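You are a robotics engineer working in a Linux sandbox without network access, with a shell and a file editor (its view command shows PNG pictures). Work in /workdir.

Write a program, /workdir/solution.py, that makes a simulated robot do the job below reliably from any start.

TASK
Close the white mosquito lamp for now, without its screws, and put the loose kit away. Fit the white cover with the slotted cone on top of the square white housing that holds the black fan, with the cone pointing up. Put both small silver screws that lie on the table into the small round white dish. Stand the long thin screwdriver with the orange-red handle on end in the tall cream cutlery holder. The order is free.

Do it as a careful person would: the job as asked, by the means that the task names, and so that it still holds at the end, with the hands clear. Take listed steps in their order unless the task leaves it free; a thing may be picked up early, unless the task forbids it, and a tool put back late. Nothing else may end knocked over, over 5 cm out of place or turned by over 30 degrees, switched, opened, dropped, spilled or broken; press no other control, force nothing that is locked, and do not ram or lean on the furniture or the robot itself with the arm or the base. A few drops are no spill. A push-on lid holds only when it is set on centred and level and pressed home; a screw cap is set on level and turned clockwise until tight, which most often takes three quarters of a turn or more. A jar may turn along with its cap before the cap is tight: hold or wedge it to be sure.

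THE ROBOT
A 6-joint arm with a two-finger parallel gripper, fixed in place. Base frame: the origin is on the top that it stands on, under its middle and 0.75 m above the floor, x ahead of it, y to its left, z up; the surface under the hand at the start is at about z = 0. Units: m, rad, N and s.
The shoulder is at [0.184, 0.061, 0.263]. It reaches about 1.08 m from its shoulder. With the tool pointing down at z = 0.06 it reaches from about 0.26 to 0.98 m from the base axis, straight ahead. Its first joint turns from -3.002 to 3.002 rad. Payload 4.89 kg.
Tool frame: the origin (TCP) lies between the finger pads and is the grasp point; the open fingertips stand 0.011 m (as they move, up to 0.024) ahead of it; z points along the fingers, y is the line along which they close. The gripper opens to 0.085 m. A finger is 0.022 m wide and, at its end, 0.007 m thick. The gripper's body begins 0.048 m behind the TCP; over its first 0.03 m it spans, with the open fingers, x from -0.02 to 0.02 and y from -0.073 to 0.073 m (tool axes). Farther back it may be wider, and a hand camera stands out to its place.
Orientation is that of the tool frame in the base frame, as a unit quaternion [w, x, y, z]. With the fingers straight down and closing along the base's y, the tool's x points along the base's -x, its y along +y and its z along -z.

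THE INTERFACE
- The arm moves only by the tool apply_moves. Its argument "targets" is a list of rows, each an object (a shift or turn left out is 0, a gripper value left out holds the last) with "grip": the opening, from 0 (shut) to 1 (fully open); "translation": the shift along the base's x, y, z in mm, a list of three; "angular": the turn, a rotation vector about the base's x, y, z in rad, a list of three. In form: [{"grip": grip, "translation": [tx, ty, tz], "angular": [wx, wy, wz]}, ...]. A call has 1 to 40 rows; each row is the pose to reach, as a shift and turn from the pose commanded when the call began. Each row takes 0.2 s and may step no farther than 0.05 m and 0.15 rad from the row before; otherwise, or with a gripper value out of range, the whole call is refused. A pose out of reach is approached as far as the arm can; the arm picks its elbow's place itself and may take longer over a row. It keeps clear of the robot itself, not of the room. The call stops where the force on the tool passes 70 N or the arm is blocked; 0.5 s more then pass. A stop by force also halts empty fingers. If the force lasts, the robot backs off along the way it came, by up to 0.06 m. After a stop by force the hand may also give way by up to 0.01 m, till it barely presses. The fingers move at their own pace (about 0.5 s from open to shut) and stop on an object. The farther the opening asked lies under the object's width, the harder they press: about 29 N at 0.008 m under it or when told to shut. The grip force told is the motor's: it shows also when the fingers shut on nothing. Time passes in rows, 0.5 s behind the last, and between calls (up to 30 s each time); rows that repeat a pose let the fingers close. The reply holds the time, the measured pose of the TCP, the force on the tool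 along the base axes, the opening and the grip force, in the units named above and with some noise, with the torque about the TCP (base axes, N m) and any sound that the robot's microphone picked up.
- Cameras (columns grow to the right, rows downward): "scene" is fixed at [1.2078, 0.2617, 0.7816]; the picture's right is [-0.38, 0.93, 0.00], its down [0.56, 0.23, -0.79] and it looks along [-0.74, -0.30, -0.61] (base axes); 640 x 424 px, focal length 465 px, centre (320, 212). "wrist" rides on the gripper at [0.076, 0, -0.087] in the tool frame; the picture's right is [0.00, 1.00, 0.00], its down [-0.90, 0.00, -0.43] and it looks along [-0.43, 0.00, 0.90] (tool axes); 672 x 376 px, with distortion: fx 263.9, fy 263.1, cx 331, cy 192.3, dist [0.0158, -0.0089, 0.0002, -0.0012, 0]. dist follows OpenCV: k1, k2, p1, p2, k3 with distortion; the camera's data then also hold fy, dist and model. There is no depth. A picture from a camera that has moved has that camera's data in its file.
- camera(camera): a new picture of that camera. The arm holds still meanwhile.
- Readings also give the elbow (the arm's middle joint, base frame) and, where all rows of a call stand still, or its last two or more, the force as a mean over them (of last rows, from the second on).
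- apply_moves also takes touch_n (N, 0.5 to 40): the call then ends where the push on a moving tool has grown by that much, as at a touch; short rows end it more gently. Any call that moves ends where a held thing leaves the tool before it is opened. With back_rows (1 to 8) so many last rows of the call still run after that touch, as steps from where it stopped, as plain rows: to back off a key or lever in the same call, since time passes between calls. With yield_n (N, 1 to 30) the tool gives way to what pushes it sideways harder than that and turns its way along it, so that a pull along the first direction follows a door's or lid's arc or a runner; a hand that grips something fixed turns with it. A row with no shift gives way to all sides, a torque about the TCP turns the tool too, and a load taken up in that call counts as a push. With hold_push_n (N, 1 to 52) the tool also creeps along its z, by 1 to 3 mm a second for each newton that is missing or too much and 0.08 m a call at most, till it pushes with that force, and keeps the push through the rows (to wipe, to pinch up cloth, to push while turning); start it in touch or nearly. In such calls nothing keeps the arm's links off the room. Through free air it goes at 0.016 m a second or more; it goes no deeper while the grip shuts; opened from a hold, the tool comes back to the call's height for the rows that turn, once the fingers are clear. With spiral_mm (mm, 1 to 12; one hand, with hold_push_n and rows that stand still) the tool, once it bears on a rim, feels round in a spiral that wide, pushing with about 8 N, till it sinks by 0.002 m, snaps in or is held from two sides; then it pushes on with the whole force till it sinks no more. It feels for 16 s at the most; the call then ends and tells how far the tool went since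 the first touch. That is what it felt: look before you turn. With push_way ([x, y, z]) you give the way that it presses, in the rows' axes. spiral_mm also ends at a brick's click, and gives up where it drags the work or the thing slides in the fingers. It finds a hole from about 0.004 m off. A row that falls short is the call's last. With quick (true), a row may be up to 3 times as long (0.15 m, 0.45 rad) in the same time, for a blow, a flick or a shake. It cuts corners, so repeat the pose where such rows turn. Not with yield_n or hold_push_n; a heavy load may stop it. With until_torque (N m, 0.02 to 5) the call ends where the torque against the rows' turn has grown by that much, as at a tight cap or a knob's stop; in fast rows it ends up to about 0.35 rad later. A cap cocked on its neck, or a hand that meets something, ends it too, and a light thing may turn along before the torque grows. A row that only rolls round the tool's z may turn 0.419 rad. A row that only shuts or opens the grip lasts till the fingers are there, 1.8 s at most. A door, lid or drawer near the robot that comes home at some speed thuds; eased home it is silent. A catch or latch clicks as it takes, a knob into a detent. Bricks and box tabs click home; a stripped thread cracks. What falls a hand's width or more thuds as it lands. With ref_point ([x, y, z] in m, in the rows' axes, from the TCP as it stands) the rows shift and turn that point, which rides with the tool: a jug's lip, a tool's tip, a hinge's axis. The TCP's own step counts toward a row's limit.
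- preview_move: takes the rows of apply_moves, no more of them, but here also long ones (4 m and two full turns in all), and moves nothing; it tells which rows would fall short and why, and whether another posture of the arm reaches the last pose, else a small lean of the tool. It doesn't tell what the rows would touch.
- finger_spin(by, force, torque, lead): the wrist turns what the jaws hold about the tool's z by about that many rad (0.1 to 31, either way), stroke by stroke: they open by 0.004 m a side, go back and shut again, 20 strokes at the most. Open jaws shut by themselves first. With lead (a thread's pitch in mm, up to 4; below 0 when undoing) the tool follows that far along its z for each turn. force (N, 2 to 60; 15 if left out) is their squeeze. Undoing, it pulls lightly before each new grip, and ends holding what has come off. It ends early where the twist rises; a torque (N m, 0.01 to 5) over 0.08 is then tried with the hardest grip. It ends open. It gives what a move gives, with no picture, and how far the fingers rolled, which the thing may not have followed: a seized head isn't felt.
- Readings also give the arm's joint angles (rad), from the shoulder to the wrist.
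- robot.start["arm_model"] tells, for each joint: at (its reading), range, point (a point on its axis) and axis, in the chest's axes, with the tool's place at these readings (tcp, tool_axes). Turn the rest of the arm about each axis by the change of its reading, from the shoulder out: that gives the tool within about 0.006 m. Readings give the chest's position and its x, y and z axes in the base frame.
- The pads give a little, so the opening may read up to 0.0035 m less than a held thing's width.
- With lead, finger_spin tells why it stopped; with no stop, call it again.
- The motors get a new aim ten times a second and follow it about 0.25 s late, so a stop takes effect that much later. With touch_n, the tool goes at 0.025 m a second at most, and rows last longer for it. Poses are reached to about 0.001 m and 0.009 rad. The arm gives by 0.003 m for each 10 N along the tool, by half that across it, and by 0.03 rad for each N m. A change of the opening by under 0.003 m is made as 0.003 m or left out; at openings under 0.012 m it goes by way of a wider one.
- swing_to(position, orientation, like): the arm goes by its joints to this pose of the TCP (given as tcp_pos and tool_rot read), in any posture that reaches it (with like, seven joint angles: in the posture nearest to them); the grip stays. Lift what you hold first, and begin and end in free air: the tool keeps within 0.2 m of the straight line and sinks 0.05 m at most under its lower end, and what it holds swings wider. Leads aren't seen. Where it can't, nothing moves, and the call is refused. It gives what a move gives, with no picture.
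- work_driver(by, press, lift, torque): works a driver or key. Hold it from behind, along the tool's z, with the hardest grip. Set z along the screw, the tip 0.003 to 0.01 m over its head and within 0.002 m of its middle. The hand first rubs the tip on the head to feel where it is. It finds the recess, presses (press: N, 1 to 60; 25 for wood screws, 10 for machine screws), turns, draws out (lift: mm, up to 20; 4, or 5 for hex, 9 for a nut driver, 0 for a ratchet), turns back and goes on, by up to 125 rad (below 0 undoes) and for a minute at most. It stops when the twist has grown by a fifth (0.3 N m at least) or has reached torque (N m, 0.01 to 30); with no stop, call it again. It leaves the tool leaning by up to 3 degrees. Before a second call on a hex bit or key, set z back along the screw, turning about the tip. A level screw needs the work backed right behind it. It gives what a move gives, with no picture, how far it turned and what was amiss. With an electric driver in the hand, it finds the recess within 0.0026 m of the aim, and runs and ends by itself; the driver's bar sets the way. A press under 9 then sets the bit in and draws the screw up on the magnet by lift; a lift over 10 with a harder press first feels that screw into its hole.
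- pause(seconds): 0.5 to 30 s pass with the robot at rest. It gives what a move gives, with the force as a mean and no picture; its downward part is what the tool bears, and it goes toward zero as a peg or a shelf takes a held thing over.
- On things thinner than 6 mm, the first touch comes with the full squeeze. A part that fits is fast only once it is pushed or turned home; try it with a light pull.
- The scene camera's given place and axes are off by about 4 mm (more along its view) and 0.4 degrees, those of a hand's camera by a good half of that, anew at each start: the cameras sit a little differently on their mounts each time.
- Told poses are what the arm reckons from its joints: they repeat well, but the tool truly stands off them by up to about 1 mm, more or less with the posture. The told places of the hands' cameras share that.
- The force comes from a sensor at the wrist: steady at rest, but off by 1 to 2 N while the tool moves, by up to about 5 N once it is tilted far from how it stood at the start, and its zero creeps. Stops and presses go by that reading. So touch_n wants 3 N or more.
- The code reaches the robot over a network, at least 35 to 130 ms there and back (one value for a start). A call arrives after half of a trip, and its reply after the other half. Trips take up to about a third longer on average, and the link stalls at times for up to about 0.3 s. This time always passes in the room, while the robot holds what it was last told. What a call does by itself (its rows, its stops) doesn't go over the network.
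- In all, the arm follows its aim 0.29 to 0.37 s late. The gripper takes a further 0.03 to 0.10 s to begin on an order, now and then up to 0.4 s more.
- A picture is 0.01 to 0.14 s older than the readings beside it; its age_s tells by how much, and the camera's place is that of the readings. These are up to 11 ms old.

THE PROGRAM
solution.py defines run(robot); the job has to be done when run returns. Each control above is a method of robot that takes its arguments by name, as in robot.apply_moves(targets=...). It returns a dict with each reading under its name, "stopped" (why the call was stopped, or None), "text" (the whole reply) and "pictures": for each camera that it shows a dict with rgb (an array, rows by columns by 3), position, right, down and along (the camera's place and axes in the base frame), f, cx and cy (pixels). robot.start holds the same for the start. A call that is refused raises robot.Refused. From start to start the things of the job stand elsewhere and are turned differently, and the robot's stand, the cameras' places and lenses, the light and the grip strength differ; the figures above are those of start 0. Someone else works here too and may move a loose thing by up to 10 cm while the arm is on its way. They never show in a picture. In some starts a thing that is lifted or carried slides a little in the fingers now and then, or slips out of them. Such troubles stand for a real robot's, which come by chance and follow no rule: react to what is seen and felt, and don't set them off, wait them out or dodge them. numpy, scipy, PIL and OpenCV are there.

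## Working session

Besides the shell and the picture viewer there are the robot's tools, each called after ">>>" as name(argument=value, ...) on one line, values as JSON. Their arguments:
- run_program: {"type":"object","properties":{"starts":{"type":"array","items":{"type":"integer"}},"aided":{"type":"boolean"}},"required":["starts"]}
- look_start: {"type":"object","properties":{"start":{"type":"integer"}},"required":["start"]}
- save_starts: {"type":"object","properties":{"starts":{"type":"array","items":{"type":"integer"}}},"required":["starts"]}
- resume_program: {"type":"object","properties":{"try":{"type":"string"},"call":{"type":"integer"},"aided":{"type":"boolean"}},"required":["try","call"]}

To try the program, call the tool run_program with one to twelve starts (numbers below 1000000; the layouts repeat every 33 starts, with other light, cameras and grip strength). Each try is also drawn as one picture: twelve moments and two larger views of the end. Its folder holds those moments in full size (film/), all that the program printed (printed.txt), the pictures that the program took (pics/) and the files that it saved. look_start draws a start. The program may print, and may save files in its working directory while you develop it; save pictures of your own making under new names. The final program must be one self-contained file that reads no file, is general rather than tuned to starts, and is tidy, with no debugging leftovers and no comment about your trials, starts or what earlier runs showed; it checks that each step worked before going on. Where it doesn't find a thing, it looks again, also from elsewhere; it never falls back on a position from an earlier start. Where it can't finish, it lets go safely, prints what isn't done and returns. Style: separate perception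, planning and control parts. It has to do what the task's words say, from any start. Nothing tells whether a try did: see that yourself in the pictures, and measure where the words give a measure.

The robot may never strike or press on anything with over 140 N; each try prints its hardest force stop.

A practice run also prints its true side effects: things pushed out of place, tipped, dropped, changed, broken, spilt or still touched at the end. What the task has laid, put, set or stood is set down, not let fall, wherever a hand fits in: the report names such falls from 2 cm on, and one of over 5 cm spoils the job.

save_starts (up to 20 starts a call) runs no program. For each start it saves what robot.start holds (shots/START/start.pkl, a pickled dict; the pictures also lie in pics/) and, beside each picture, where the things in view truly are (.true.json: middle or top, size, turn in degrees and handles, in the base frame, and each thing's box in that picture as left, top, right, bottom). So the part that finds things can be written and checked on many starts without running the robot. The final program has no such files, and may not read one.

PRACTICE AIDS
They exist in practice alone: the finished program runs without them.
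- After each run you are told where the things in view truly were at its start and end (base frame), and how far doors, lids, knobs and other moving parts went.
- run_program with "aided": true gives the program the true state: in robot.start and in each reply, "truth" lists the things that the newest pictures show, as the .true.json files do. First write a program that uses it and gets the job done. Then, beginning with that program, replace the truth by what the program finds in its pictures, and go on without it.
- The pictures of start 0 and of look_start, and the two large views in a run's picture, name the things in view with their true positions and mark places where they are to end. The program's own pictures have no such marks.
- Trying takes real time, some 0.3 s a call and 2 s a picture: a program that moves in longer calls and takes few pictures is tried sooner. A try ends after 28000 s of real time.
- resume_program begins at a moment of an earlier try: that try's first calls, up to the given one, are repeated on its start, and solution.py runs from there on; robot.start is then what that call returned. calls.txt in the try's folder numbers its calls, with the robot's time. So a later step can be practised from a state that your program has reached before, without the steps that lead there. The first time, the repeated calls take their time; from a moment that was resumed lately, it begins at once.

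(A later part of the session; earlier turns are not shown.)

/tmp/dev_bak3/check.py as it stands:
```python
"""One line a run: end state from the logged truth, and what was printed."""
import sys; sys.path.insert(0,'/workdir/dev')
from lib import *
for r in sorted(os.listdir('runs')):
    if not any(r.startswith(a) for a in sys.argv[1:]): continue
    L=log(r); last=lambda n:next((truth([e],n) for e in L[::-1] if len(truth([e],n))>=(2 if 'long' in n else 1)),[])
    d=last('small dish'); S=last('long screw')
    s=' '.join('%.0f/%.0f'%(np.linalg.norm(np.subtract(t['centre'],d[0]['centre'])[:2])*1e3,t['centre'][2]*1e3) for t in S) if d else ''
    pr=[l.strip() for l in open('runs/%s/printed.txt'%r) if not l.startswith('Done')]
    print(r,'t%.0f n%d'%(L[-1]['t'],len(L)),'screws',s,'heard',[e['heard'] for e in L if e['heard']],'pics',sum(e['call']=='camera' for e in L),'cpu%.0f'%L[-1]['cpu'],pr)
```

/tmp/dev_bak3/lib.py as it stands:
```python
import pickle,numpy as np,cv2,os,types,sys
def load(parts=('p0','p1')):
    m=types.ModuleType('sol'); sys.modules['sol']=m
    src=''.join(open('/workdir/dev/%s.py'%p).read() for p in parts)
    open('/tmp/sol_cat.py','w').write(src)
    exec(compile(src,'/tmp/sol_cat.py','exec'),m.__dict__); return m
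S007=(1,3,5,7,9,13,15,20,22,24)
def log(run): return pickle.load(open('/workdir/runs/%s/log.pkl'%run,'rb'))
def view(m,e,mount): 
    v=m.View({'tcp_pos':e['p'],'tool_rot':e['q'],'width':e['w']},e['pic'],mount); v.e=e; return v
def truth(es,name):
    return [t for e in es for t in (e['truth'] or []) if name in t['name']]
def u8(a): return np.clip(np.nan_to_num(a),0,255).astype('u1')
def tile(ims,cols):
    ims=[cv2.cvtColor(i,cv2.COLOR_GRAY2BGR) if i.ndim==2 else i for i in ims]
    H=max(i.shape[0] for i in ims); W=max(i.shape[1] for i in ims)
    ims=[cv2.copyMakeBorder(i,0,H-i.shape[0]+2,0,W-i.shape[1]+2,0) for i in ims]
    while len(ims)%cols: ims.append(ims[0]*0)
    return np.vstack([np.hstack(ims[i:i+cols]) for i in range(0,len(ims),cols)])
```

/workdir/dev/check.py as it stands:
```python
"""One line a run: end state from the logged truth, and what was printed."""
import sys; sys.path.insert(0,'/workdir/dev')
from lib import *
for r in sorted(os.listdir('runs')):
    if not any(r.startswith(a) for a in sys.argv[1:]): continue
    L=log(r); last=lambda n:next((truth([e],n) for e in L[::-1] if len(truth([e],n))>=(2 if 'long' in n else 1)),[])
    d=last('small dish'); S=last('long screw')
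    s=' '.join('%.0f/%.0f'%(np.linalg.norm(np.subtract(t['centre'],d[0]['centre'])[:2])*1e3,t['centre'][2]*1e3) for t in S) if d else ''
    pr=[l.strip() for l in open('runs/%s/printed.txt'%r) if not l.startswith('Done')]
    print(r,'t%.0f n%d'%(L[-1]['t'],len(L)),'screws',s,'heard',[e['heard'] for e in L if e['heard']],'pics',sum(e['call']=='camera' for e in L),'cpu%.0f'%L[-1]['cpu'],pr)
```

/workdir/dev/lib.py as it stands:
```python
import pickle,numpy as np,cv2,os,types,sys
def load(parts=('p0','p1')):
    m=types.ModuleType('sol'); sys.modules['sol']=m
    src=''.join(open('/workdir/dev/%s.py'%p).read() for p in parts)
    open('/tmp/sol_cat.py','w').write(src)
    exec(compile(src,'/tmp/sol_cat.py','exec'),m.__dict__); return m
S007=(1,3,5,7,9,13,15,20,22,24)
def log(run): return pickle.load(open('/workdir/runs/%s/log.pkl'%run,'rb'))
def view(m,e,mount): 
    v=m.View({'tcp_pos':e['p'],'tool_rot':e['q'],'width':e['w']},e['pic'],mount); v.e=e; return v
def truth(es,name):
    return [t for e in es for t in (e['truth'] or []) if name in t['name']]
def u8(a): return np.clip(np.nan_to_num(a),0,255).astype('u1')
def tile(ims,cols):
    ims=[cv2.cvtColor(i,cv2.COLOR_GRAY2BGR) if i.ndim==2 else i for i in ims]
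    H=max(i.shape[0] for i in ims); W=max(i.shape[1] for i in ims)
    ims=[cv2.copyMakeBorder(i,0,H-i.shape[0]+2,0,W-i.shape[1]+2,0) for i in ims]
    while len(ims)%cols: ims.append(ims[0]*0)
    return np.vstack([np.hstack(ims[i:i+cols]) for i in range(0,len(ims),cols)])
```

>>> run_program(starts=[42,33,34,35], aided=true)

```text
start 42: the program ran to its end; ended at 397 s after 224 calls; force stops 0; side effects: none; picture: runs/029_start42/film.png
truly, at the start (base frame, m): slotted cone cover middle [0.671, -0.483, 0.027], turned -104.0 degrees; mosquito lamp housing middle [0.612, -0.218, 0.04], turned 87.0 degrees; small dish middle [0.64, 0.3, 0.011], turned 90.0 degrees; red screwdriver middle [0.641, 0.146, 0.006], turned 94.0 degrees; cutlery holder middle [0.543, 0.05, 0.11], turned 81.0 degrees; fan lead middle [0.573, -0.19, 0.078]; cook button middle [0.402, -0.364, 0.186], slid to -0.0 (shut 0.0, open 0.002); fan rotor middle [0.611, -0.218, 0.066], turned to 5.0 degrees (shut 0.0, open 360.0); lamp fan middle [0.611, -0.218, 0.065], turned 84.0 degrees; rice cooker lid middle [0.3, -0.279, 0.173], turned to 0.1 degrees (shut 0.0, open 88.0); warm button middle [0.382, -0.386, 0.186], slid to -0.0 (shut 0.0, open 0.002); rice cooker handle middle [0.284, -0.155, 0.13], turned to -0.0 degrees (shut 0.0, open 98.0); black screwdriver middle [0.625, -0.046, 0.011], turned -64.0 degrees
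truly, at the end (base frame, m): slotted cone cover middle [0.612, -0.218, 0.101], turned -93.0 degrees; mosquito lamp housing middle [0.612, -0.218, 0.04], turned 87.0 degrees; long screw middle [0.63, 0.301, 0.006], turned 171.0 degrees; small dish middle [0.64, 0.3, 0.011], turned 90.0 degrees; long screw middle [0.65, 0.298, 0.006], turned 162.0 degrees; red screwdriver middle [0.565, 0.045, 0.113], turned 81.0 degrees; cutlery holder middle [0.543, 0.05, 0.11], turned 81.0 degrees; fan rotor middle [0.611, -0.218, 0.066], turned to 12.1 degrees (shut 0.0, open 360.0); lamp fan middle [0.611, -0.218, 0.065], turned 84.0 degrees; cook button middle [0.402, -0.364, 0.186], slid to -0.0 (shut 0.0, open 0.002); black screwdriver middle [0.625, -0.046, 0.011], turned -64.0 degrees; warm button middle [0.382, -0.386, 0.186], slid to -0.0 (shut 0.0, open 0.002); rice cooker lid middle [0.3, -0.279, 0.173], turned to 0.1 degrees (shut 0.0, open 88.0); rice cooker handle middle [0.284, -0.155, 0.13], turned to -0.0 degrees (shut 0.0, open 98.0); clear drip tray middle [0.543, 0.049, 0.013], turned 81.0 degrees; rice cooker middle [0.3, -0.275, 0.079], turned 97.0 degrees
truly, parts that move: cook button slides from 0 (shut) to 2 (open) mm: -0 at the start, -0 to -0 on the way, -0 at the end; fan rotor turns from 0 (shut) to 360 (open) degrees: 5 at the start, 5 to 12.1 on the way, 12.1 at the end; rice cooker lid turns from 0 (shut) to 88 (open) degrees: 0.1 at the start, 0.1 to 0.1 on the way, 0.1 at the end; warm button slides from 0 (shut) to 2 (open) mm: -0 at the start, -0 to -0 on the way, -0 at the end; rice cooker handle turns from 0 (shut) to 98 (open) degrees: -0 at the start, -0 to -0 on the way, -0 at the end; stop button slides from 0 (shut) to 2 (open) mm: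 -0 at the start, -0 to -0 on the way, -0 at the end; hot air brush switch slides from 0 (shut) to 14 (open) mm: -0 at the start, -0 to -0 on the way, -0 at the end; power strip switch turns from -12 (shut) to 12 (open) degrees: 12 at the start, 12 to 12 on the way, 12 at the end
Done: stand the screwdriver in the cutlery holder
Done: put both screws into the dish
  the cover has moved
  [cover let go [-0.02   0.008  0.   ] ]
  it slipped out of the fingers
Done: fit the cover on the housing

start 33: the program ran to its end; ended at 432 s after 241 calls; force stops 0; side effects: none; picture: runs/029_start33/film.png
truly, at the start (base frame, m): slotted cone cover middle [0.63, -0.36, 0.027], turned 90.0 degrees; mosquito lamp housing middle [0.612, -0.218, 0.04], turned 87.0 degrees; small dish middle [0.64, 0.3, 0.011], turned 90.0 degrees; red screwdriver middle [0.641, 0.146, 0.006], turned 94.0 degrees; cutlery holder middle [0.543, 0.05, 0.11], turned 81.0 degrees; cook button middle [0.402, -0.364, 0.186], slid to -0.0 (shut 0.0, open 0.002); warm button middle [0.382, -0.386, 0.186], slid to -0.0 (shut 0.0, open 0.002); rice cooker lid middle [0.3, -0.279, 0.173], turned to 0.1 degrees (shut 0.0, open 88.0); stop button middle [0.242, -0.398, 0.186], slid to -0.0 (shut 0.0, open 0.002); rice cooker handle middle [0.284, -0.155, 0.13], turned to -0.0 degrees (shut 0.0, open 98.0); rice cooker middle [0.3, -0.275, 0.079], turned 97.0 degrees; fan lead middle [0.573, -0.19, 0.078]; fan rotor middle [0.611, -0.218, 0.066], turned to 5.0 degrees (shut 0.0, open 360.0); lamp fan middle [0.611, -0.218, 0.065], turned 84.0 degrees
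truly, at the end (base frame, m): slotted cone cover middle [0.612, -0.219, 0.101], turned 87.0 degrees; mosquito lamp housing middle [0.612, -0.219, 0.04], turned 87.0 degrees; small dish middle [0.64, 0.3, 0.011], turned 90.0 degrees; red screwdriver middle [0.567, 0.045, 0.114], turned 81.0 degrees; cutlery holder middle [0.543, 0.05, 0.11], turned 81.0 degrees; fan rotor middle [0.612, -0.218, 0.066], turned to 5.6 degrees (shut 0.0, open 360.0); lamp fan middle [0.612, -0.218, 0.065], turned 84.0 degrees; cook button middle [0.402, -0.364, 0.186], slid to -0.0 (shut 0.0, open 0.002); warm button middle [0.382, -0.386, 0.186], slid to -0.0 (shut 0.0, open 0.002); black screwdriver middle [0.625, -0.046, 0.011], turned -64.0 degrees; rice cooker lid middle [0.3, -0.279, 0.173], turned to 0.1 degrees (shut 0.0, open 88.0); clear drip tray middle [0.543, 0.049, 0.013], turned 81.0 degrees; rice cooker middle [0.3, -0.275, 0.079], turned 97.0 degrees; green marker middle [0.433, 0.04, 0.008], turned -39.0 degrees
truly, parts that move: cook button slides from 0 (shut) to 2 (open) mm: -0 at the start, -0 to -0 on the way, -0 at the end; warm button slides from 0 (shut) to 2 (open) mm: -0 at the start, -0 to -0 on the way, -0 at the end; rice cooker lid turns from 0 (shut) to 88 (open) degrees: 0.1 at the start, 0.1 to 0.1 on the way, 0.1 at the end; stop button slides from 0 (shut) to 2 (open) mm: -0 at the start, -0 to -0 on the way, -0 at the end; rice cooker handle turns from 0 (shut) to 98 (open) degrees: -0 at the start, -0 to -0 on the way, -0 at the end; fan rotor turns from 0 (shut) to 360 (open) degrees: 5 at the start, 5 to 5.6 on the way, 5.6 at the end; hot air brush switch slides from 0 (shut) to 14 (open) mm: -0 at the start, -0 to -0 on the way, -0 at the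 end; power strip switch turns from -12 (shut) to 12 (open) degrees: 12 at the start, 12 to 12 on the way, 12 at the end
Done: stand the screwdriver in the cutlery holder
Done: put both screws into the dish
  [cover let go [-0.001  0.01   0.   ] ]
  it slipped out of the fingers
  the housing was not found
Done: fit the cover on the housing

start 34: the program ran to its end; ended at 426 s after 224 calls; force stops 0; side effects: none; picture: runs/029_start34/film.png
truly, at the start (base frame, m): slotted cone cover middle [0.627, -0.401, 0.027], turned -162.0 degrees; mosquito lamp housing middle [0.612, -0.219, 0.04], turned 87.0 degrees; small dish middle [0.64, 0.3, 0.011], turned 90.0 degrees; long screw middle [0.65, -0.109, 0.002], turned 90.0 degrees; red screwdriver middle [0.641, 0.146, 0.006], turned 94.0 degrees; cutlery holder middle [0.543, 0.05, 0.11], turned 81.0 degrees; hot air brush switch middle [0.45, 0.133, 0.048], slid to -0.0 (shut 0.0, open 0.014); insulating tape middle [0.515, 0.385, 0.01], turned 90.0 degrees; pliers middle [0.581, 0.44, 0.008], turned 127.0 degrees
truly, at the end (base frame, m): slotted cone cover middle [0.612, -0.217, 0.101], turned -92.0 degrees; mosquito lamp housing middle [0.612, -0.217, 0.04], turned 88.0 degrees; small dish middle [0.64, 0.3, 0.011], turned 90.0 degrees; red screwdriver middle [0.565, 0.046, 0.113], turned 81.0 degrees; cutlery holder middle [0.543, 0.05, 0.11], turned 81.0 degrees; fan rotor middle [0.611, -0.217, 0.066], turned to 5.3 degrees (shut 0.0, open 360.0); lamp fan middle [0.611, -0.217, 0.065], turned 85.0 degrees; cook button middle [0.402, -0.364, 0.186], slid to -0.0 (shut 0.0, open 0.002); warm button middle [0.382, -0.386, 0.186], slid to -0.0 (shut 0.0, open 0.002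); black screwdriver middle [0.625, -0.047, 0.011], turned -64.0 degrees; rice cooker lid middle [0.3, -0.279, 0.173], turned to 0.1 degrees (shut 0.0, open 88.0); rice cooker handle middle [0.284, -0.155, 0.13], turned to -0.0 degrees (shut 0.0, open 98.0); clear drip tray middle [0.543, 0.049, 0.013], turned 81.0 degrees; rice cooker middle [0.299, -0.276, 0.079], turned 97.0 degrees; green marker middle [0.433, 0.04, 0.008], turned -39.0 degrees
truly, parts that move: hot air brush switch slides from 0 (shut) to 14 (open) mm: -0 at the start, -0 to -0 on the way, -0 at the end; cook button slides from 0 (shut) to 2 (open) mm: -0 at the start, -0 to -0 on the way, -0 at the end; warm button slides from 0 (shut) to 2 (open) mm: -0 at the start, -0 to -0 on the way, -0 at the end; rice cooker lid turns from 0 (shut) to 88 (open) degrees: 0.1 at the start, 0.1 to 0.1 on the way, 0.1 at the end; stop button slides from 0 (shut) to 2 (open) mm: -0 at the start, -0 to -0 on the way, -0 at the end; rice cooker handle turns from 0 (shut) to 98 (open) degrees: -0 at the start, -0 to -0 on the way, -0 at the end; fan rotor turns from 0 (shut) to 360 (open) degrees: 5 at the start, 5 to 5.3 on the way, 5.3 at the end; power strip switch turns from -12 (shut) to 12 (open) degrees: 12 at the start, 12 to 12 on the way, 12 at the end
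Done: stand the screwdriver in the cutlery holder
Done: put both screws into the dish
  [cover let go [-0.011 -0.005  0.   ] ]
  it slipped out of the fingers
Done: fit the cover on the housing

start 35: the program ran to its end; ended at 369 s after 211 calls; force stops 0; side effects: none; picture: runs/029_start35/film.png
truly, at the start (base frame, m): slotted cone cover middle [0.63, -0.36, 0.027], turned 90.0 degrees; mosquito lamp housing middle [0.612, -0.219, 0.04], turned 87.0 degrees; long screw middle [0.58, -0.109, 0.002], turned 90.0 degrees; small dish middle [0.64, 0.3, 0.011], turned 90.0 degrees; long screw middle [0.65, -0.109, 0.002], turned 90.0 degrees; red screwdriver middle [0.641, 0.146, 0.006], turned 94.0 degrees; cutlery holder middle [0.543, 0.05, 0.11], turned 81.0 degrees; fan lead middle [0.573, -0.19, 0.078]; fan rotor middle [0.611, -0.218, 0.066], turned to 5.0 degrees (shut 0.0, open 360.0); lamp fan middle [0.611, -0.218, 0.065], turned 84.0 degrees; black screwdriver middle [0.625, -0.047, 0.011], turned -64.0 degrees; clear drip tray middle [0.543, 0.049, 0.013], turned 81.0 degrees
truly, at the end (base frame, m): slotted cone cover middle [0.611, -0.218, 0.101], turned 87.0 degrees; mosquito lamp housing middle [0.611, -0.218, 0.04], turned 87.0 degrees; small dish middle [0.64, 0.3, 0.011], turned 90.0 degrees; long screw middle [0.652, 0.299, 0.006], turned 152.0 degrees; red screwdriver middle [0.566, 0.046, 0.113], turned 81.0 degrees; cutlery holder middle [0.543, 0.05, 0.11], turned 81.0 degrees; fan rotor middle [0.611, -0.218, 0.066], turned to 6.6 degrees (shut 0.0, open 360.0); lamp fan middle [0.611, -0.218, 0.065], turned 84.0 degrees; black screwdriver middle [0.625, -0.047, 0.011], turned -64.0 degrees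; rice cooker lid middle [0.3, -0.279, 0.173], turned to 0.1 degrees (shut 0.0, open 88.0); rice cooker handle middle [0.284, -0.155, 0.13], turned to -0.0 degrees (shut 0.0, open 98.0); clear drip tray middle [0.543, 0.049, 0.013], turned 81.0 degrees; rice cooker middle [0.299, -0.276, 0.079], turned 97.0 degrees
truly, parts that move: fan rotor turns from 0 (shut) to 360 (open) degrees: 5 at the start, 5 to 6.6 on the way, 6.6 at the end; cook button slides from 0 (shut) to 2 (open) mm: -0 at the start, -0 to -0 on the way, -0 at the end; rice cooker lid turns from 0 (shut) to 88 (open) degrees: 0.1 at the start, 0.1 to 0.1 on the way, 0.1 at the end; rice cooker handle turns from 0 (shut) to 98 (open) degrees: -0 at the start, -0 to -0 on the way, -0 at the end; warm button slides from 0 (shut) to 2 (open) mm: -0 at the start, -0 to -0 on the way, -0 at the end; stop button slides from 0 (shut) to 2 (open) mm: -0 at the start, -0 to -0 on the way, -0 at the end; hot air brush switch slides from 0 (shut) to 14 (open) mm: -0 at the start, -0 to -0 on the way, -0 at the end; power strip switch turns from -12 (shut) to 12 (open) degrees: 12 at the start, 12 to 12 on the way, 12 at the end
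Done: stand the screwdriver in the cutlery holder
Done: put both screws into the dish
  [cover let go [ 0.012 -0.013  0.   ] ]
  it slipped out of the fingers
Done: fit the cover on the housing
```

```bash
cd /workdir && cp /tmp/solution_final_a.py solution.py && md5sum solution.py && python3 dev/check.py 029
```

```text
e6f583ae2ec087f54238379a0e66c7e2  solution.py
029_start33 t432 n241 screws 10/6 11/6 heard ['snap'] pics 58 cpu48 ['[cover let go [-0.001  0.01   0.   ] ]', 'it slipped out of the fingers', 'the housing was not found']
029_start34 t426 n224 screws 10/6 10/6 heard ['snap'] pics 52 cpu40 ['[cover let go [-0.011 -0.005  0.   ] ]', 'it slipped out of the fingers']
029_start35 t369 n211 screws 7/6 12/6 heard ['snap'] pics 49 cpu38 ['[cover let go [ 0.012 -0.013  0.   ] ]', 'it slipped out of the fingers']
029_start42 t396 n224 screws 10/6 10/6 heard ['snap'] pics 53 cpu40 ['the cover has moved', '[cover let go [-0.02   0.008  0.   ] ]', 'it slipped out of the fingers']
```

>>> run_program(starts=[33001,66002,99004,132008,165026,198027,231028,264029,297031,330022])

```text
start 33001: the program ran to its end; ended at 289 s after 155 calls; force stops 0; side effects: none; picture: runs/030_start33001/film.png
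truly, at the start (base frame, m): slotted cone cover middle [0.627, -0.401, 0.027], turned -162.0 degrees; mosquito lamp housing middle [0.612, -0.218, 0.04], turned 87.0 degrees; small dish middle [0.64, 0.3, 0.011], turned 90.0 degrees; red screwdriver middle [0.641, 0.146, 0.006], turned 94.0 degrees; cutlery holder middle [0.543, 0.05, 0.11], turned 81.0 degrees; cook button middle [0.402, -0.364, 0.186], slid to -0.0 (shut 0.0, open 0.002); warm button middle [0.382, -0.386, 0.186], slid to -0.0 (shut 0.0, open 0.002); rice cooker lid middle [0.3, -0.279, 0.173], turned to 0.1 degrees (shut 0.0, open 88.0); fan lead middle [0.573, -0.19, 0.078]; fan rotor middle [0.611, -0.218, 0.066], turned to 5.0 degrees (shut 0.0, open 360.0); lamp fan middle [0.611, -0.218, 0.065], turned 84.0 degrees; rice cooker handle middle [0.284, -0.155, 0.13], turned to -0.0 degrees (shut 0.0, open 98.0)
truly, at the end (base frame, m): slotted cone cover middle [0.611, -0.218, 0.101], turned -93.0 degrees; mosquito lamp housing middle [0.611, -0.218, 0.04], turned 87.0 degrees; long screw middle [0.631, 0.302, 0.006], turned 170.0 degrees; small dish middle [0.64, 0.3, 0.011], turned 90.0 degrees; long screw middle [0.652, 0.298, 0.006], turned 152.0 degrees; red screwdriver middle [0.565, 0.045, 0.113], turned 81.0 degrees; cutlery holder middle [0.543, 0.05, 0.11], turned 81.0 degrees; fan rotor middle [0.61, -0.217, 0.066], turned to 8.1 degrees (shut 0.0, open 360.0); lamp fan middle [0.61, -0.217, 0.065], turned 84.0 degrees; cook button middle [0.402, -0.364, 0.186], slid to -0.0 (shut 0.0, open 0.002); black screwdriver middle [0.625, -0.046, 0.011], turned -64.0 degrees; rice cooker lid middle [0.3, -0.279, 0.173], turned to 0.1 degrees (shut 0.0, open 88.0); rice cooker handle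 middle [0.284, -0.155, 0.13], turned to -0.0 degrees (shut 0.0, open 98.0); clear drip tray middle [0.543, 0.049, 0.013], turned 81.0 degrees; rice cooker middle [0.3, -0.275, 0.079], turned 97.0 degrees; green marker middle [0.433, 0.04, 0.008], turned -39.0 degrees
truly, parts that move: cook button slides from 0 (shut) to 2 (open) mm: -0 at the start, -0 to -0 on the way, -0 at the end; warm button slides from 0 (shut) to 2 (open) mm: -0 at the start, -0 to -0 on the way, -0 at the end; rice cooker lid turns from 0 (shut) to 88 (open) degrees: 0.1 at the start, 0.1 to 0.1 on the way, 0.1 at the end; fan rotor turns from 0 (shut) to 360 (open) degrees: 5 at the start, 5 to 8.1 on the way, 8.1 at the end; rice cooker handle turns from 0 (shut) to 98 (open) degrees: -0 at the start, -0 to -0 on the way, -0 at the end; stop button slides from 0 (shut) to 2 (open) mm: -0 at the start, -0 to -0 on the way, -0 at the end; hot air brush switch slides from 0 (shut) to 14 (open) mm: -0 at the start, -0 to -0 on the way, -0 at the end; power strip switch turns from -12 (shut) to 12 (open) degrees: 12 at the start, 12 to 12 on the way, 12 at the end
Done: stand the screwdriver in the cutlery holder
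Done: put both screws into the dish
Done: fit the cover on the housing

start 66002: the program ran to its end; ended at 327 s after 167 calls; force stops 0; side effects: none; picture: runs/030_start66002/film.png
truly, at the start (base frame, m): slotted cone cover middle [0.63, -0.36, 0.027], turned 90.0 degrees; mosquito lamp housing middle [0.612, -0.218, 0.04], turned 87.0 degrees; small dish middle [0.64, 0.3, 0.011], turned 90.0 degrees; red screwdriver middle [0.641, 0.146, 0.006], turned 94.0 degrees; cutlery holder middle [0.543, 0.05, 0.11], turned 81.0 degrees; cook button middle [0.402, -0.364, 0.186], slid to -0.0 (shut 0.0, open 0.002); fan lead middle [0.573, -0.19, 0.078]; rice cooker lid middle [0.3, -0.279, 0.173], turned to 0.1 degrees (shut 0.0, open 88.0); warm button middle [0.382, -0.386, 0.186], slid to -0.0 (shut 0.0, open 0.002); rice cooker handle middle [0.284, -0.155, 0.13], turned to -0.0 degrees (shut 0.0, open 98.0); fan rotor middle [0.611, -0.218, 0.066], turned to 5.0 degrees (shut 0.0, open 360.0); lamp fan middle [0.611, -0.218, 0.065], turned 84.0 degrees; black screwdriver middle [0.625, -0.046, 0.011], turned -64.0 degrees
truly, at the end (base frame, m): slotted cone cover middle [0.612, -0.219, 0.101], turned 87.0 degrees; mosquito lamp housing middle [0.612, -0.219, 0.04], turned 87.0 degrees; long screw middle [0.646, 0.309, 0.006], turned -145.0 degrees; small dish middle [0.64, 0.3, 0.011], turned 90.0 degrees; long screw middle [0.631, 0.295, 0.006], turned -145.0 degrees; red screwdriver middle [0.565, 0.045, 0.113], turned 81.0 degrees; cutlery holder middle [0.543, 0.05, 0.11], turned 81.0 degrees; fan rotor middle [0.612, -0.219, 0.066], turned to 5.8 degrees (shut 0.0, open 360.0); lamp fan middle [0.612, -0.219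, 0.065], turned 84.0 degrees; black screwdriver middle [0.625, -0.046, 0.011], turned -64.0 degrees; rice cooker lid middle [0.3, -0.279, 0.173], turned to 0.1 degrees (shut 0.0, open 88.0); rice cooker handle middle [0.284, -0.155, 0.13], turned to -0.0 degrees (shut 0.0, open 98.0); clear drip tray middle [0.543, 0.049, 0.013], turned 81.0 degrees; rice cooker middle [0.3, -0.275, 0.079], turned 97.0 degrees; green marker middle [0.433, 0.04, 0.008], turned -39.0 degrees; marker cap middle [0.463, 0.076, 0.008], turned -39.0 degrees
truly, parts that move: cook button slides from 0 (shut) to 2 (open) mm: -0 at the start, -0 to -0 on the way, -0 at the end; rice cooker lid turns from 0 (shut) to 88 (open) degrees: 0.1 at the start, 0.1 to 0.1 on the way, 0.1 at the end; warm button slides from 0 (shut) to 2 (open) mm: -0 at the start, -0 to -0 on the way, -0 at the end; rice cooker handle turns from 0 (shut) to 98 (open) degrees: -0 at the start, -0 to -0 on the way, -0 at the end; fan rotor turns from 0 (shut) to 360 (open) degrees: 5 at the start, 5 to 5.8 on the way, 5.8 at the end; stop button slides from 0 (shut) to 2 (open) mm: -0 at the start, -0 to -0 on the way, -0 at the end; hot air brush switch slides from 0 (shut) to 14 (open) mm: -0 at the start, -0 to -0 on the way, -0 at the end; power strip switch turns from -12 (shut) to 12 (open) degrees: 12 at the start, 12 to 12 on the way, 12 at the end
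Done: stand the screwdriver in the cutlery holder
Done: put both screws into the dish
  the cover has moved
Done: fit the cover on the housing

start 99004: the program ran to its end; ended at 312 s after 164 calls; force stops 0; side effects: none; picture: runs/030_start99004/film.png
truly, at the start (base frame, m): slotted cone cover middle [0.63, -0.36, 0.027], turned 90.0 degrees; mosquito lamp housing middle [0.612, -0.219, 0.04], turned 87.0 degrees; small dish middle [0.64, 0.3, 0.011], turned 90.0 degrees; red screwdriver middle [0.641, 0.146, 0.006], turned 94.0 degrees; cutlery holder middle [0.543, 0.05, 0.11], turned 81.0 degrees; vented catch box middle [0.35, 0.27, 0.031], turned 98.0 degrees; hot air brush switch middle [0.45, 0.133, 0.048], slid to -0.0 (shut 0.0, open 0.014)
truly, at the end (base frame, m): slotted cone cover middle [0.612, -0.218, 0.101], turned 87.0 degrees; mosquito lamp housing middle [0.612, -0.218, 0.04], turned 87.0 degrees; small dish middle [0.64, 0.3, 0.011], turned 90.0 degrees; red screwdriver middle [0.565, 0.045, 0.113], turned 81.0 degrees; cutlery holder middle [0.543, 0.05, 0.11], turned 81.0 degrees; fan rotor middle [0.611, -0.218, 0.066], turned to 5.7 degrees (shut 0.0, open 360.0); lamp fan middle [0.611, -0.218, 0.065], turned 84.0 degrees; cook button middle [0.402, -0.364, 0.186], slid to -0.0 (shut 0.0, open 0.002); warm button middle [0.382, -0.386, 0.186], slid to -0.0 (shut 0.0, open 0.002); black screwdriver middle [0.625, -0.047, 0.011], turned -64.0 degrees; rice cooker lid middle [0.3, -0.279, 0.173], turned to 0.1 degrees (shut 0.0, open 88.0); rice cooker handle middle [0.284, -0.155, 0.13], turned to -0.0 degrees (shut 0.0, open 98.0); clear drip tray middle [0.543, 0.049, 0.013], turned 81.0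 degrees; rice cooker middle [0.299, -0.276, 0.079], turned 97.0 degrees; lid release button middle [0.319, -0.437, 0.139], slid to -0.0 (shut 0.0, open 0.004); green marker middle [0.433, 0.04, 0.008], turned -39.0 degrees
truly, parts that move: hot air brush switch slides from 0 (shut) to 14 (open) mm: -0 at the start, -0 to -0 on the way, -0 at the end; cook button slides from 0 (shut) to 2 (open) mm: -0 at the start, -0 to -0 on the way, -0 at the end; warm button slides from 0 (shut) to 2 (open) mm: -0 at the start, -0 to -0 on the way, -0 at the end; rice cooker lid turns from 0 (shut) to 88 (open) degrees: 0.1 at the start, 0.1 to 0.1 on the way, 0.1 at the end; stop button slides from 0 (shut) to 2 (open) mm: -0 at the start, -0 to -0 on the way, -0 at the end; lid release button slides from 0 (shut) to 4 (open) mm: -0 at the start, -0 to -0 on the way, -0 at the end; rice cooker handle turns from 0 (shut) to 98 (open) degrees: -0 at the start, -0 to -0 on the way, -0 at the end; fan rotor turns from 0 (shut) to 360 (open) degrees: 5 at the start, 5 to 5.7 on the way, 5.7 at the end
Done: stand the screwdriver in the cutlery holder
Done: put both screws into the dish
Done: fit the cover on the housing

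start 132008: the program ran to its end; ended at 302 s after 157 calls; force stops 0; side effects: none; picture: runs/030_start132008/film.png
truly, at the start (base frame, m): slotted cone cover middle [0.612, -0.447, 0.027], turned 169.0 degrees; mosquito lamp housing middle [0.612, -0.168, 0.04], turned 87.0 degrees; small dish middle [0.64, 0.35, 0.011], turned 90.0 degrees; red screwdriver middle [0.641, 0.196, 0.006], turned 94.0 degrees; cutlery holder middle [0.543, 0.1, 0.11], turned 81.0 degrees; cook button middle [0.402, -0.314, 0.186], slid to -0.0 (shut 0.0, open 0.002); warm button middle [0.382, -0.336, 0.186], slid to -0.0 (shut 0.0, open 0.002); rice cooker lid middle [0.3, -0.229, 0.173], turned to 0.1 degrees (shut 0.0, open 88.0)
truly, at the end (base frame, m): slotted cone cover middle [0.612, -0.169, 0.101], turned 87.0 degrees; mosquito lamp housing middle [0.612, -0.169, 0.04], turned 87.0 degrees; small dish middle [0.64, 0.35, 0.011], turned 90.0 degrees; red screwdriver middle [0.566, 0.097, 0.113], turned 81.0 degrees; cutlery holder middle [0.543, 0.1, 0.11], turned 81.0 degrees; fan rotor middle [0.611, -0.168, 0.066], turned to 5.2 degrees (shut 0.0, open 360.0); lamp fan middle [0.611, -0.168, 0.065], turned 84.0 degrees; black screwdriver middle [0.625, 0.004, 0.011], turned -64.0 degrees; rice cooker lid middle [0.3, -0.229, 0.173], turned to 0.1 degrees (shut 0.0, open 88.0); rice cooker handle middle [0.284, -0.105, 0.13], turned to -0.0 degrees (shut 0.0, open 98.0); clear drip tray middle [0.543, 0.099, 0.013], turned 81.0 degrees; rice cooker middle [0.3, -0.225, 0.079], turned 97.0 degrees; green marker middle [0.433, 0.09, 0.008], turned -39.0 degrees
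truly, parts that move: cook button slides from 0 (shut) to 2 (open) mm: -0 at the start, -0 to -0 on the way, -0 at the end; warm button slides from 0 (shut) to 2 (open) mm: -0 at the start, -0 to -0 on the way, -0 at the end; rice cooker lid turns from 0 (shut) to 88 (open) degrees: 0.1 at the start, 0.1 to 0.1 on the way, 0.1 at the end; rice cooker handle turns from 0 (shut) to 98 (open) degrees: -0 at the start, -0 to -0 on the way, -0 at the end; fan rotor turns from 0 (shut) to 360 (open) degrees: 5 at the start, 5 to 5.2 on the way, 5.2 at the end; stop button slides from 0 (shut) to 2 (open) mm: -0 at the start, -0 to -0 on the way, -0 at the end; hot air brush switch slides from 0 (shut) to 14 (open) mm: -0 at the start, -0 to -0 on the way, -0 at the end; power strip switch turns from -12 (shut) to 12 (open) degrees: 12 at the start, 12 to 12 on the way, 12 at the end
Done: stand the screwdriver in the cutlery holder
Done: put both screws into the dish
Done: fit the cover on the housing

start 165026: the program ran to its end; ended at 310 s after 160 calls; force stops 0; side effects: none; picture: runs/030_start165026/film.png
truly, at the start (base frame, m): slotted cone cover middle [0.63, -0.36, 0.027], turned 90.0 degrees; mosquito lamp housing middle [0.612, -0.218, 0.04], turned 87.0 degrees; small dish middle [0.64, 0.3, 0.011], turned 90.0 degrees; red screwdriver middle [0.641, 0.146, 0.006], turned 94.0 degrees; cutlery holder middle [0.543, 0.05, 0.11], turned 81.0 degrees; fan lead middle [0.573, -0.19, 0.078]; rice cooker handle middle [0.284, -0.155, 0.13], turned to -0.0 degrees (shut 0.0, open 98.0); rice cooker lid middle [0.3, -0.279, 0.173], turned to 0.1 degrees (shut 0.0, open 88.0); hot air brush switch middle [0.45, 0.133, 0.048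], slid to -0.0 (shut 0.0, open 0.014); fan rotor middle [0.611, -0.218, 0.066], turned to 5.0 degrees (shut 0.0, open 360.0); cook button middle [0.402, -0.364, 0.186], slid to -0.0 (shut 0.0, open 0.002); lamp fan middle [0.611, -0.218, 0.065], turned 84.0 degrees; black screwdriver middle [0.625, -0.046, 0.011], turned -64.0 degrees; clear drip tray middle [0.543, 0.049, 0.013], turned 81.0 degrees; green marker middle [0.433, 0.04, 0.008], turned -39.0 degrees; hot air brush middle [0.443, 0.12, 0.024], turned 92.0 degrees
truly, at the end (base frame, m): slotted cone cover middle [0.611, -0.218, 0.101], turned 87.0 degrees; mosquito lamp housing middle [0.611, -0.218, 0.04], turned 87.0 degrees; small dish middle [0.64, 0.3, 0.011], turned 90.0 degrees; red screwdriver middle [0.565, 0.046, 0.113], turned 81.0 degrees; cutlery holder middle [0.543, 0.05, 0.11], turned 81.0 degrees; fan rotor middle [0.611, -0.218, 0.066], turned to 5.8 degrees (shut 0.0, open 360.0); lamp fan middle [0.611, -0.218, 0.065], turned 84.0 degrees; black screwdriver middle [0.625, -0.046, 0.011], turned -64.0 degrees; rice cooker lid middle [0.3, -0.279, 0.173], turned to 0.1 degrees (shut 0.0, open 88.0); rice cooker handle middle [0.284, -0.155, 0.13], turned to -0.0 degrees (shut 0.0, open 98.0); rice cooker middle [0.3, -0.275, 0.079], turned 97.0 degrees; clear drip tray middle [0.543, 0.049, 0.013], turned 81.0 degrees; green marker middle [0.433, 0.04, 0.008], turned -39.0 degrees
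truly, parts that move: rice cooker handle turns from 0 (shut) to 98 (open) degrees: -0 at the start, -0 to -0 on the way, -0 at the end; rice cooker lid turns from 0 (shut) to 88 (open) degrees: 0.1 at the start, 0.1 to 0.1 on the way, 0.1 at the end; hot air brush switch slides from 0 (shut) to 14 (open) mm: -0 at the start, -0 to -0 on the way, -0 at the end; fan rotor turns from 0 (shut) to 360 (open) degrees: 5 at the start, 5 to 5.8 on the way, 5.8 at the end; cook button slides from 0 (shut) to 2 (open) mm: -0 at the start, -0 to -0 on the way, -0 at the end; warm button slides from 0 (shut) to 2 (open) mm: -0 at the start, -0 to -0 on the way, -0 at the end; stop button slides from 0 (shut) to 2 (open) mm: -0 at the start, -0 to -0 on the way, -0 at the end; top second parts cabinet drawer slides from 0 (shut) to 109 (open) mm: 0 at the start, 0 to 0 on the way, 0 at the end
Done: stand the screwdriver in the cutlery holder
Done: put both screws into the dish
Done: fit the cover on the housing

start 198027: the program ran to its end; ended at 313 s after 173 calls; force stops 0; side effects: none; picture: runs/030_start198027/film.png
truly, at the start (base frame, m): slotted cone cover middle [0.63, -0.41, 0.027], turned 90.0 degrees; mosquito lamp housing middle [0.612, -0.268, 0.04], turned 87.0 degrees; small dish middle [0.64, 0.25, 0.011], turned 90.0 degrees; red screwdriver middle [0.641, 0.096, 0.006], turned 94.0 degrees; cutlery holder middle [0.543, 0.0, 0.11], turned 81.0 degrees; cook button middle [0.402, -0.414, 0.186], slid to -0.0 (shut 0.0, open 0.002); warm button middle [0.382, -0.436, 0.186], slid to -0.0 (shut 0.0, open 0.002); rice cooker lid middle [0.3, -0.329, 0.173], turned to 0.1 degrees (shut 0.0, open 88.0); stop button middle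 [0.242, -0.448, 0.186], slid to -0.0 (shut 0.0, open 0.002); rice cooker handle middle [0.284, -0.205, 0.13], turned to -0.0 degrees (shut 0.0, open 98.0); rice cooker middle [0.3, -0.325, 0.079], turned 97.0 degrees; fan lead middle [0.573, -0.24, 0.078]
truly, at the end (base frame, m): slotted cone cover middle [0.612, -0.268, 0.101], turned 87.0 degrees; mosquito lamp housing middle [0.612, -0.268, 0.04], turned 87.0 degrees; small dish middle [0.64, 0.25, 0.011], turned 90.0 degrees; red screwdriver middle [0.565, -0.005, 0.113], turned 81.0 degrees; cutlery holder middle [0.543, 0.0, 0.11], turned 81.0 degrees; fan rotor middle [0.611, -0.267, 0.066], turned to 5.8 degrees (shut 0.0, open 360.0); lamp fan middle [0.611, -0.267, 0.065], turned 84.0 degrees; warm button middle [0.382, -0.436, 0.186], slid to -0.0 (shut 0.0, open 0.002); black screwdriver middle [0.625, -0.096, 0.011], turned -64.0 degrees; rice cooker lid middle [0.3, -0.329, 0.173], turned to 0.1 degrees (shut 0.0, open 88.0); rice cooker handle middle [0.284, -0.205, 0.13], turned to -0.0 degrees (shut 0.0, open 98.0); rice cooker middle [0.3, -0.325, 0.079], turned 97.0 degrees; clear drip tray middle [0.543, -0.001, 0.013], turned 81.0 degrees; green marker middle [0.433, -0.01, 0.008], turned -39.0 degrees
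truly, parts that move: cook button slides from 0 (shut) to 2 (open) mm: -0 at the start, -0 to -0 on the way, -0 at the end; warm button slides from 0 (shut) to 2 (open) mm: -0 at the start, -0 to -0 on the way, -0 at the end; rice cooker lid turns from 0 (shut) to 88 (open) degrees: 0.1 at the start, 0.1 to 0.1 on the way, 0.1 at the end; stop button slides from 0 (shut) to 2 (open) mm: -0 at the start, -0 to -0 on the way, -0 at the end; rice cooker handle turns from 0 (shut) to 98 (open) degrees: -0 at the start, -0 to -0 on the way, -0 at the end; fan rotor turns from 0 (shut) to 360 (open) degrees: 5 at the start, 5 to 5.8 on the way, 5.8 at the end; hot air brush switch slides from 0 (shut) to 14 (open) mm: -0 at the start, -0 to -0 on the way, -0 at the end; top right parts cabinet drawer slides from 0 (shut) to 109 (open) mm: 0 at the start, 0 to 0 on the way, 0 at the end
Done: stand the screwdriver in the cutlery holder
Done: put both screws into the dish
  the cover has moved
Done: fit the cover on the housing

start 231028: the program ran to its end; ended at 294 s after 153 calls; force stops 0; side effects: none; picture: runs/030_start231028/film.png
truly, at the start (base frame, m): slotted cone cover middle [0.63, -0.36, 0.027], turned 90.0 degrees; mosquito lamp housing middle [0.612, -0.219, 0.04], turned 87.0 degrees; small dish middle [0.64, 0.3, 0.011], turned 90.0 degrees; red screwdriver middle [0.641, 0.146, 0.006], turned 94.0 degrees; cutlery holder middle [0.543, 0.05, 0.11], turned 81.0 degrees
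truly, at the end (base frame, m): slotted cone cover middle [0.611, -0.219, 0.101], turned 87.0 degrees; mosquito lamp housing middle [0.611, -0.219, 0.04], turned 87.0 degrees; small dish middle [0.64, 0.3, 0.011], turned 90.0 degrees; red screwdriver middle [0.565, 0.045, 0.113], turned 81.0 degrees; cutlery holder middle [0.543, 0.05, 0.11], turned 81.0 degrees; fan rotor middle [0.611, -0.219, 0.066], turned to 7.5 degrees (shut 0.0, open 360.0); lamp fan middle [0.611, -0.219, 0.065], turned 84.0 degrees; cook button middle [0.402, -0.364, 0.186], slid to -0.0 (shut 0.0, open 0.002); warm button middle [0.382, -0.386, 0.186], slid to -0.0 (shut 0.0, open 0.002); black screwdriver middle [0.625, -0.047, 0.011], turned -64.0 degrees; rice cooker lid middle [0.3, -0.279, 0.173], turned to 0.1 degrees (shut 0.0, open 88.0); rice cooker handle middle [0.284, -0.155, 0.13], turned to -0.0 degrees (shut 0.0, open 98.0); clear drip tray middle [0.543, 0.049, 0.013], turned 81.0 degrees; rice cooker middle [0.299, -0.276, 0.079], turned 97.0 degrees; green marker middle [0.433, 0.04, 0.008], turned -39.0 degrees
truly, parts that move: cook button slides from 0 (shut) to 2 (open) mm: -0 at the start, -0 to -0 on the way, -0 at the end; warm button slides from 0 (shut) to 2 (open) mm: -0 at the start, -0 to -0 on the way, -0 at the end; rice cooker lid turns from 0 (shut) to 88 (open) degrees: 0.1 at the start, 0.1 to 0.1 on the way, 0.1 at the end; stop button slides from 0 (shut) to 2 (open) mm: -0 at the start, -0 to -0 on the way, -0 at the end; rice cooker handle turns from 0 (shut) to 98 (open) degrees: -0 at the start, -0 to -0 on the way, -0 at the end; fan rotor turns from 0 (shut) to 360 (open) degrees: 5 at the start, 5 to 7.5 on the way, 7.5 at the end; hot air brush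 switch slides from 0 (shut) to 14 (open) mm: -0 at the start, -0 to -0 on the way, -0 at the end; power strip switch turns from -12 (shut) to 12 (open) degrees: 12 at the start, 12 to 12 on the way, 12 at the end
Done: stand the screwdriver in the cutlery holder
Done: put both screws into the dish
Done: fit the cover on the housing

start 264029: the program ran to its end; ended at 268 s after 147 calls; force stops 0; side effects: none; picture: runs/030_start264029/film.png
truly, at the start (base frame, m): slotted cone cover middle [0.63, -0.36, 0.027], turned 90.0 degrees; mosquito lamp housing middle [0.612, -0.218, 0.04], turned 87.0 degrees; small dish middle [0.64, 0.3, 0.011], turned 90.0 degrees; red screwdriver middle [0.641, 0.146, 0.006], turned 94.0 degrees; cutlery holder middle [0.543, 0.05, 0.11], turned 81.0 degrees; rice cooker handle middle [0.284, -0.155, 0.13], turned to -0.0 degrees (shut 0.0, open 98.0); rice cooker lid middle [0.3, -0.279, 0.173], turned to 0.1 degrees (shut 0.0, open 88.0); cook button middle [0.402, -0.364, 0.186], slid to -0.0 (shut 0.0, open 0.002); fan lead middle [0.573, -0.19, 0.078]; warm button middle [0.382, -0.386, 0.186], slid to -0.0 (shut 0.0, open 0.002); fan rotor middle [0.611, -0.218, 0.066], turned to 5.0 degrees (shut 0.0, open 360.0)
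truly, at the end (base frame, m): slotted cone cover middle [0.612, -0.218, 0.101], turned 87.0 degrees; mosquito lamp housing middle [0.612, -0.218, 0.04], turned 87.0 degrees; small dish middle [0.64, 0.3, 0.011], turned 90.0 degrees; red screwdriver middle [0.564, 0.045, 0.113], turned 81.0 degrees; cutlery holder middle [0.543, 0.05, 0.11], turned 81.0 degrees; fan rotor middle [0.612, -0.218, 0.066], turned to 6.0 degrees (shut 0.0, open 360.0); lamp fan middle [0.612, -0.218, 0.065], turned 84.0 degrees; cook button middle [0.402, -0.364, 0.186], slid to -0.0 (shut 0.0, open 0.002); warm button middle [0.382, -0.386, 0.186], slid to -0.0 (shut 0.0, open 0.002); black screwdriver middle [0.625, -0.046, 0.011], turned -64.0 degrees; rice cooker lid middle [0.3, -0.279, 0.173], turned to 0.1 degrees (shut 0.0, open 88.0); rice cooker handle middle [0.284, -0.155, 0.13], turned to -0.0 degrees (shut 0.0, open 98.0); clear drip tray middle [0.543, 0.049, 0.013], turned 81.0 degrees; rice cooker middle [0.3, -0.275, 0.079], turned 97.0 degrees; lid release button middle [0.319, -0.437, 0.139], slid to -0.0 (shut 0.0, open 0.004); green marker middle [0.433, 0.04, 0.008], turned -39.0 degrees
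truly, parts that move: rice cooker handle turns from 0 (shut) to 98 (open) degrees: -0 at the start, -0 to -0 on the way, -0 at the end; rice cooker lid turns from 0 (shut) to 88 (open) degrees: 0.1 at the start, 0.1 to 0.1 on the way, 0.1 at the end; cook button slides from 0 (shut) to 2 (open) mm: -0 at the start, -0 to -0 on the way, -0 at the end; warm button slides from 0 (shut) to 2 (open) mm: -0 at the start, -0 to -0 on the way, -0 at the end; fan rotor turns from 0 (shut) to 360 (open) degrees: 5 at the start, 5 to 6 on the way, 6 at the end; stop button slides from 0 (shut) to 2 (open) mm: -0 at the start, -0 to -0 on the way, -0 at the end; lid release button slides from 0 (shut) to 4 (open) mm: -0 at the start, -0 to -0 on the way, -0 at the end; hot air brush switch slides from 0 (shut) to 14 (open) mm: -0 at the start, -0 to -0 on the way, -0 at the end
Done: stand the screwdriver in the cutlery holder
Done: put both screws into the dish
Done: fit the cover on the housing

start 297031: the program ran to its end; ended at 278 s after 149 calls; force stops 0; side effects: none; picture: runs/030_start297031/film.png
truly, at the start (base frame, m): slotted cone cover middle [0.562, -0.356, 0.027], turned -71.0 degrees; mosquito lamp housing middle [0.612, -0.219, 0.04], turned 87.0 degrees; small dish middle [0.64, 0.3, 0.011], turned 90.0 degrees; red screwdriver middle [0.641, 0.146, 0.006], turned 94.0 degrees; cutlery holder middle [0.543, 0.05, 0.11], turned 81.0 degrees; cook button middle [0.402, -0.364, 0.186], slid to -0.0 (shut 0.0, open 0.002); warm button middle [0.382, -0.386, 0.186], slid to -0.0 (shut 0.0, open 0.002); rice cooker lid middle [0.3, -0.279, 0.173], turned to 0.1 degrees (shut 0.0, open 88.0); fan lead middle [0.573, -0.19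, 0.078]; stop button middle [0.242, -0.398, 0.186], slid to -0.0 (shut 0.0, open 0.002); rice cooker handle middle [0.284, -0.155, 0.13], turned to -0.0 degrees (shut 0.0, open 98.0); fan rotor middle [0.611, -0.218, 0.066], turned to 5.0 degrees (shut 0.0, open 360.0); lamp fan middle [0.611, -0.218, 0.065], turned 84.0 degrees
truly, at the end (base frame, m): slotted cone cover middle [0.611, -0.218, 0.101], turned -93.0 degrees; mosquito lamp housing middle [0.611, -0.218, 0.04], turned 87.0 degrees; small dish middle [0.64, 0.3, 0.011], turned 90.0 degrees; red screwdriver middle [0.566, 0.045, 0.113], turned 81.0 degrees; cutlery holder middle [0.543, 0.05, 0.11], turned 81.0 degrees; fan rotor middle [0.611, -0.218, 0.066], turned to 5.8 degrees (shut 0.0, open 360.0); lamp fan middle [0.611, -0.218, 0.065], turned 84.0 degrees; cook button middle [0.402, -0.364, 0.186], slid to -0.0 (shut 0.0, open 0.002); black screwdriver middle [0.625, -0.047, 0.011], turned -64.0 degrees; rice cooker lid middle [0.3, -0.279, 0.173], turned to 0.1 degrees (shut 0.0, open 88.0); rice cooker handle middle [0.284, -0.155, 0.13], turned to -0.0 degrees (shut 0.0, open 98.0); clear drip tray middle [0.543, 0.049, 0.013], turned 81.0 degrees; rice cooker middle [0.299, -0.276, 0.079], turned 97.0 degrees; stop button middle [0.242, -0.398, 0.186], slid to -0.0 (shut 0.0, open 0.002)
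truly, parts that move: cook button slides from 0 (shut) to 2 (open) mm: -0 at the start, -0 to -0 on the way, -0 at the end; warm button slides from 0 (shut) to 2 (open) mm: -0 at the start, -0 to -0 on the way, -0 at the end; rice cooker lid turns from 0 (shut) to 88 (open) degrees: 0.1 at the start, 0.1 to 0.1 on the way, 0.1 at the end; stop button slides from 0 (shut) to 2 (open) mm: -0 at the start, -0 to -0 on the way, -0 at the end; rice cooker handle turns from 0 (shut) to 98 (open) degrees: -0 at the start, -0 to -0 on the way, -0 at the end; fan rotor turns from 0 (shut) to 360 (open) degrees: 5 at the start, 5 to 5.8 on the way, 5.8 at the end; hot air brush switch slides from 0 (shut) to 14 (open) mm: -0 at the start, -0 to -0 on the way, -0 at the end; power strip switch turns from -12 (shut) to 12 (open) degrees: 12 at the start, 12 to 12 on the way, 12 at the end
Done: stand the screwdriver in the cutlery holder
Done: put both screws into the dish
Done: fit the cover on the housing

start 330022: the program ran to its end; ended at 307 s after 157 calls; force stops 0; side effects: none; picture: runs/030_start330022/film.png
truly, at the start (base frame, m): slotted cone cover middle [0.509, -0.505, 0.027], turned -4.0 degrees; mosquito lamp housing middle [0.612, -0.218, 0.04], turned 87.0 degrees; small dish middle [0.64, 0.3, 0.011], turned 90.0 degrees; red screwdriver middle [0.641, 0.146, 0.006], turned 94.0 degrees; cutlery holder middle [0.543, 0.05, 0.11], turned 81.0 degrees; rice cooker handle middle [0.284, -0.155, 0.13], turned to -0.0 degrees (shut 0.0, open 98.0); hot air brush switch middle [0.45, 0.133, 0.048], slid to -0.0 (shut 0.0, open 0.014)
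truly, at the end (base frame, m): slotted cone cover middle [0.612, -0.218, 0.101], turned -93.0 degrees; mosquito lamp housing middle [0.612, -0.218, 0.04], turned 87.0 degrees; small dish middle [0.64, 0.3, 0.011], turned 90.0 degrees; red screwdriver middle [0.565, 0.046, 0.113], turned 81.0 degrees; cutlery holder middle [0.543, 0.05, 0.11], turned 81.0 degrees; fan rotor middle [0.611, -0.217, 0.066], turned to 5.9 degrees (shut 0.0, open 360.0); lamp fan middle [0.611, -0.217, 0.065], turned 84.0 degrees; black screwdriver middle [0.625, -0.046, 0.011], turned -64.0 degrees; rice cooker lid middle [0.3, -0.279, 0.173], turned to 0.1 degrees (shut 0.0, open 88.0); rice cooker handle middle [0.284, -0.155, 0.13], turned to -0.0 degrees (shut 0.0, open 98.0); rice cooker middle [0.3, -0.275, 0.079], turned 97.0 degrees; clear drip tray middle [0.543, 0.049, 0.013], turned 81.0 degrees
truly, parts that move: rice cooker handle turns from 0 (shut) to 98 (open) degrees: -0 at the start, -0 to -0 on the way, -0 at the end; hot air brush switch slides from 0 (shut) to 14 (open) mm: -0 at the start, -0 to -0 on the way, -0 at the end; cook button slides from 0 (shut) to 2 (open) mm: -0 at the start, -0 to -0 on the way, -0 at the end; warm button slides from 0 (shut) to 2 (open) mm: -0 at the start, -0 to -0 on the way, -0 at the end; rice cooker lid turns from 0 (shut) to 88 (open) degrees: 0.1 at the start, 0.1 to 0.1 on the way, 0.1 at the end; stop button slides from 0 (shut) to 2 (open) mm: -0 at the start, -0 to -0 on the way, -0 at the end; fan rotor turns from 0 (shut) to 360 (open) degrees: 5 at the start, 5 to 5.9 on the way, 5.9 at the end; power strip switch turns from -12 (shut) to 12 (open) degrees: 12 at the start, 12 to 12 on the way, 12 at the end
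Done: stand the screwdriver in the cutlery holder
Done: put both screws into the dish
Done: fit the cover on the housing
```

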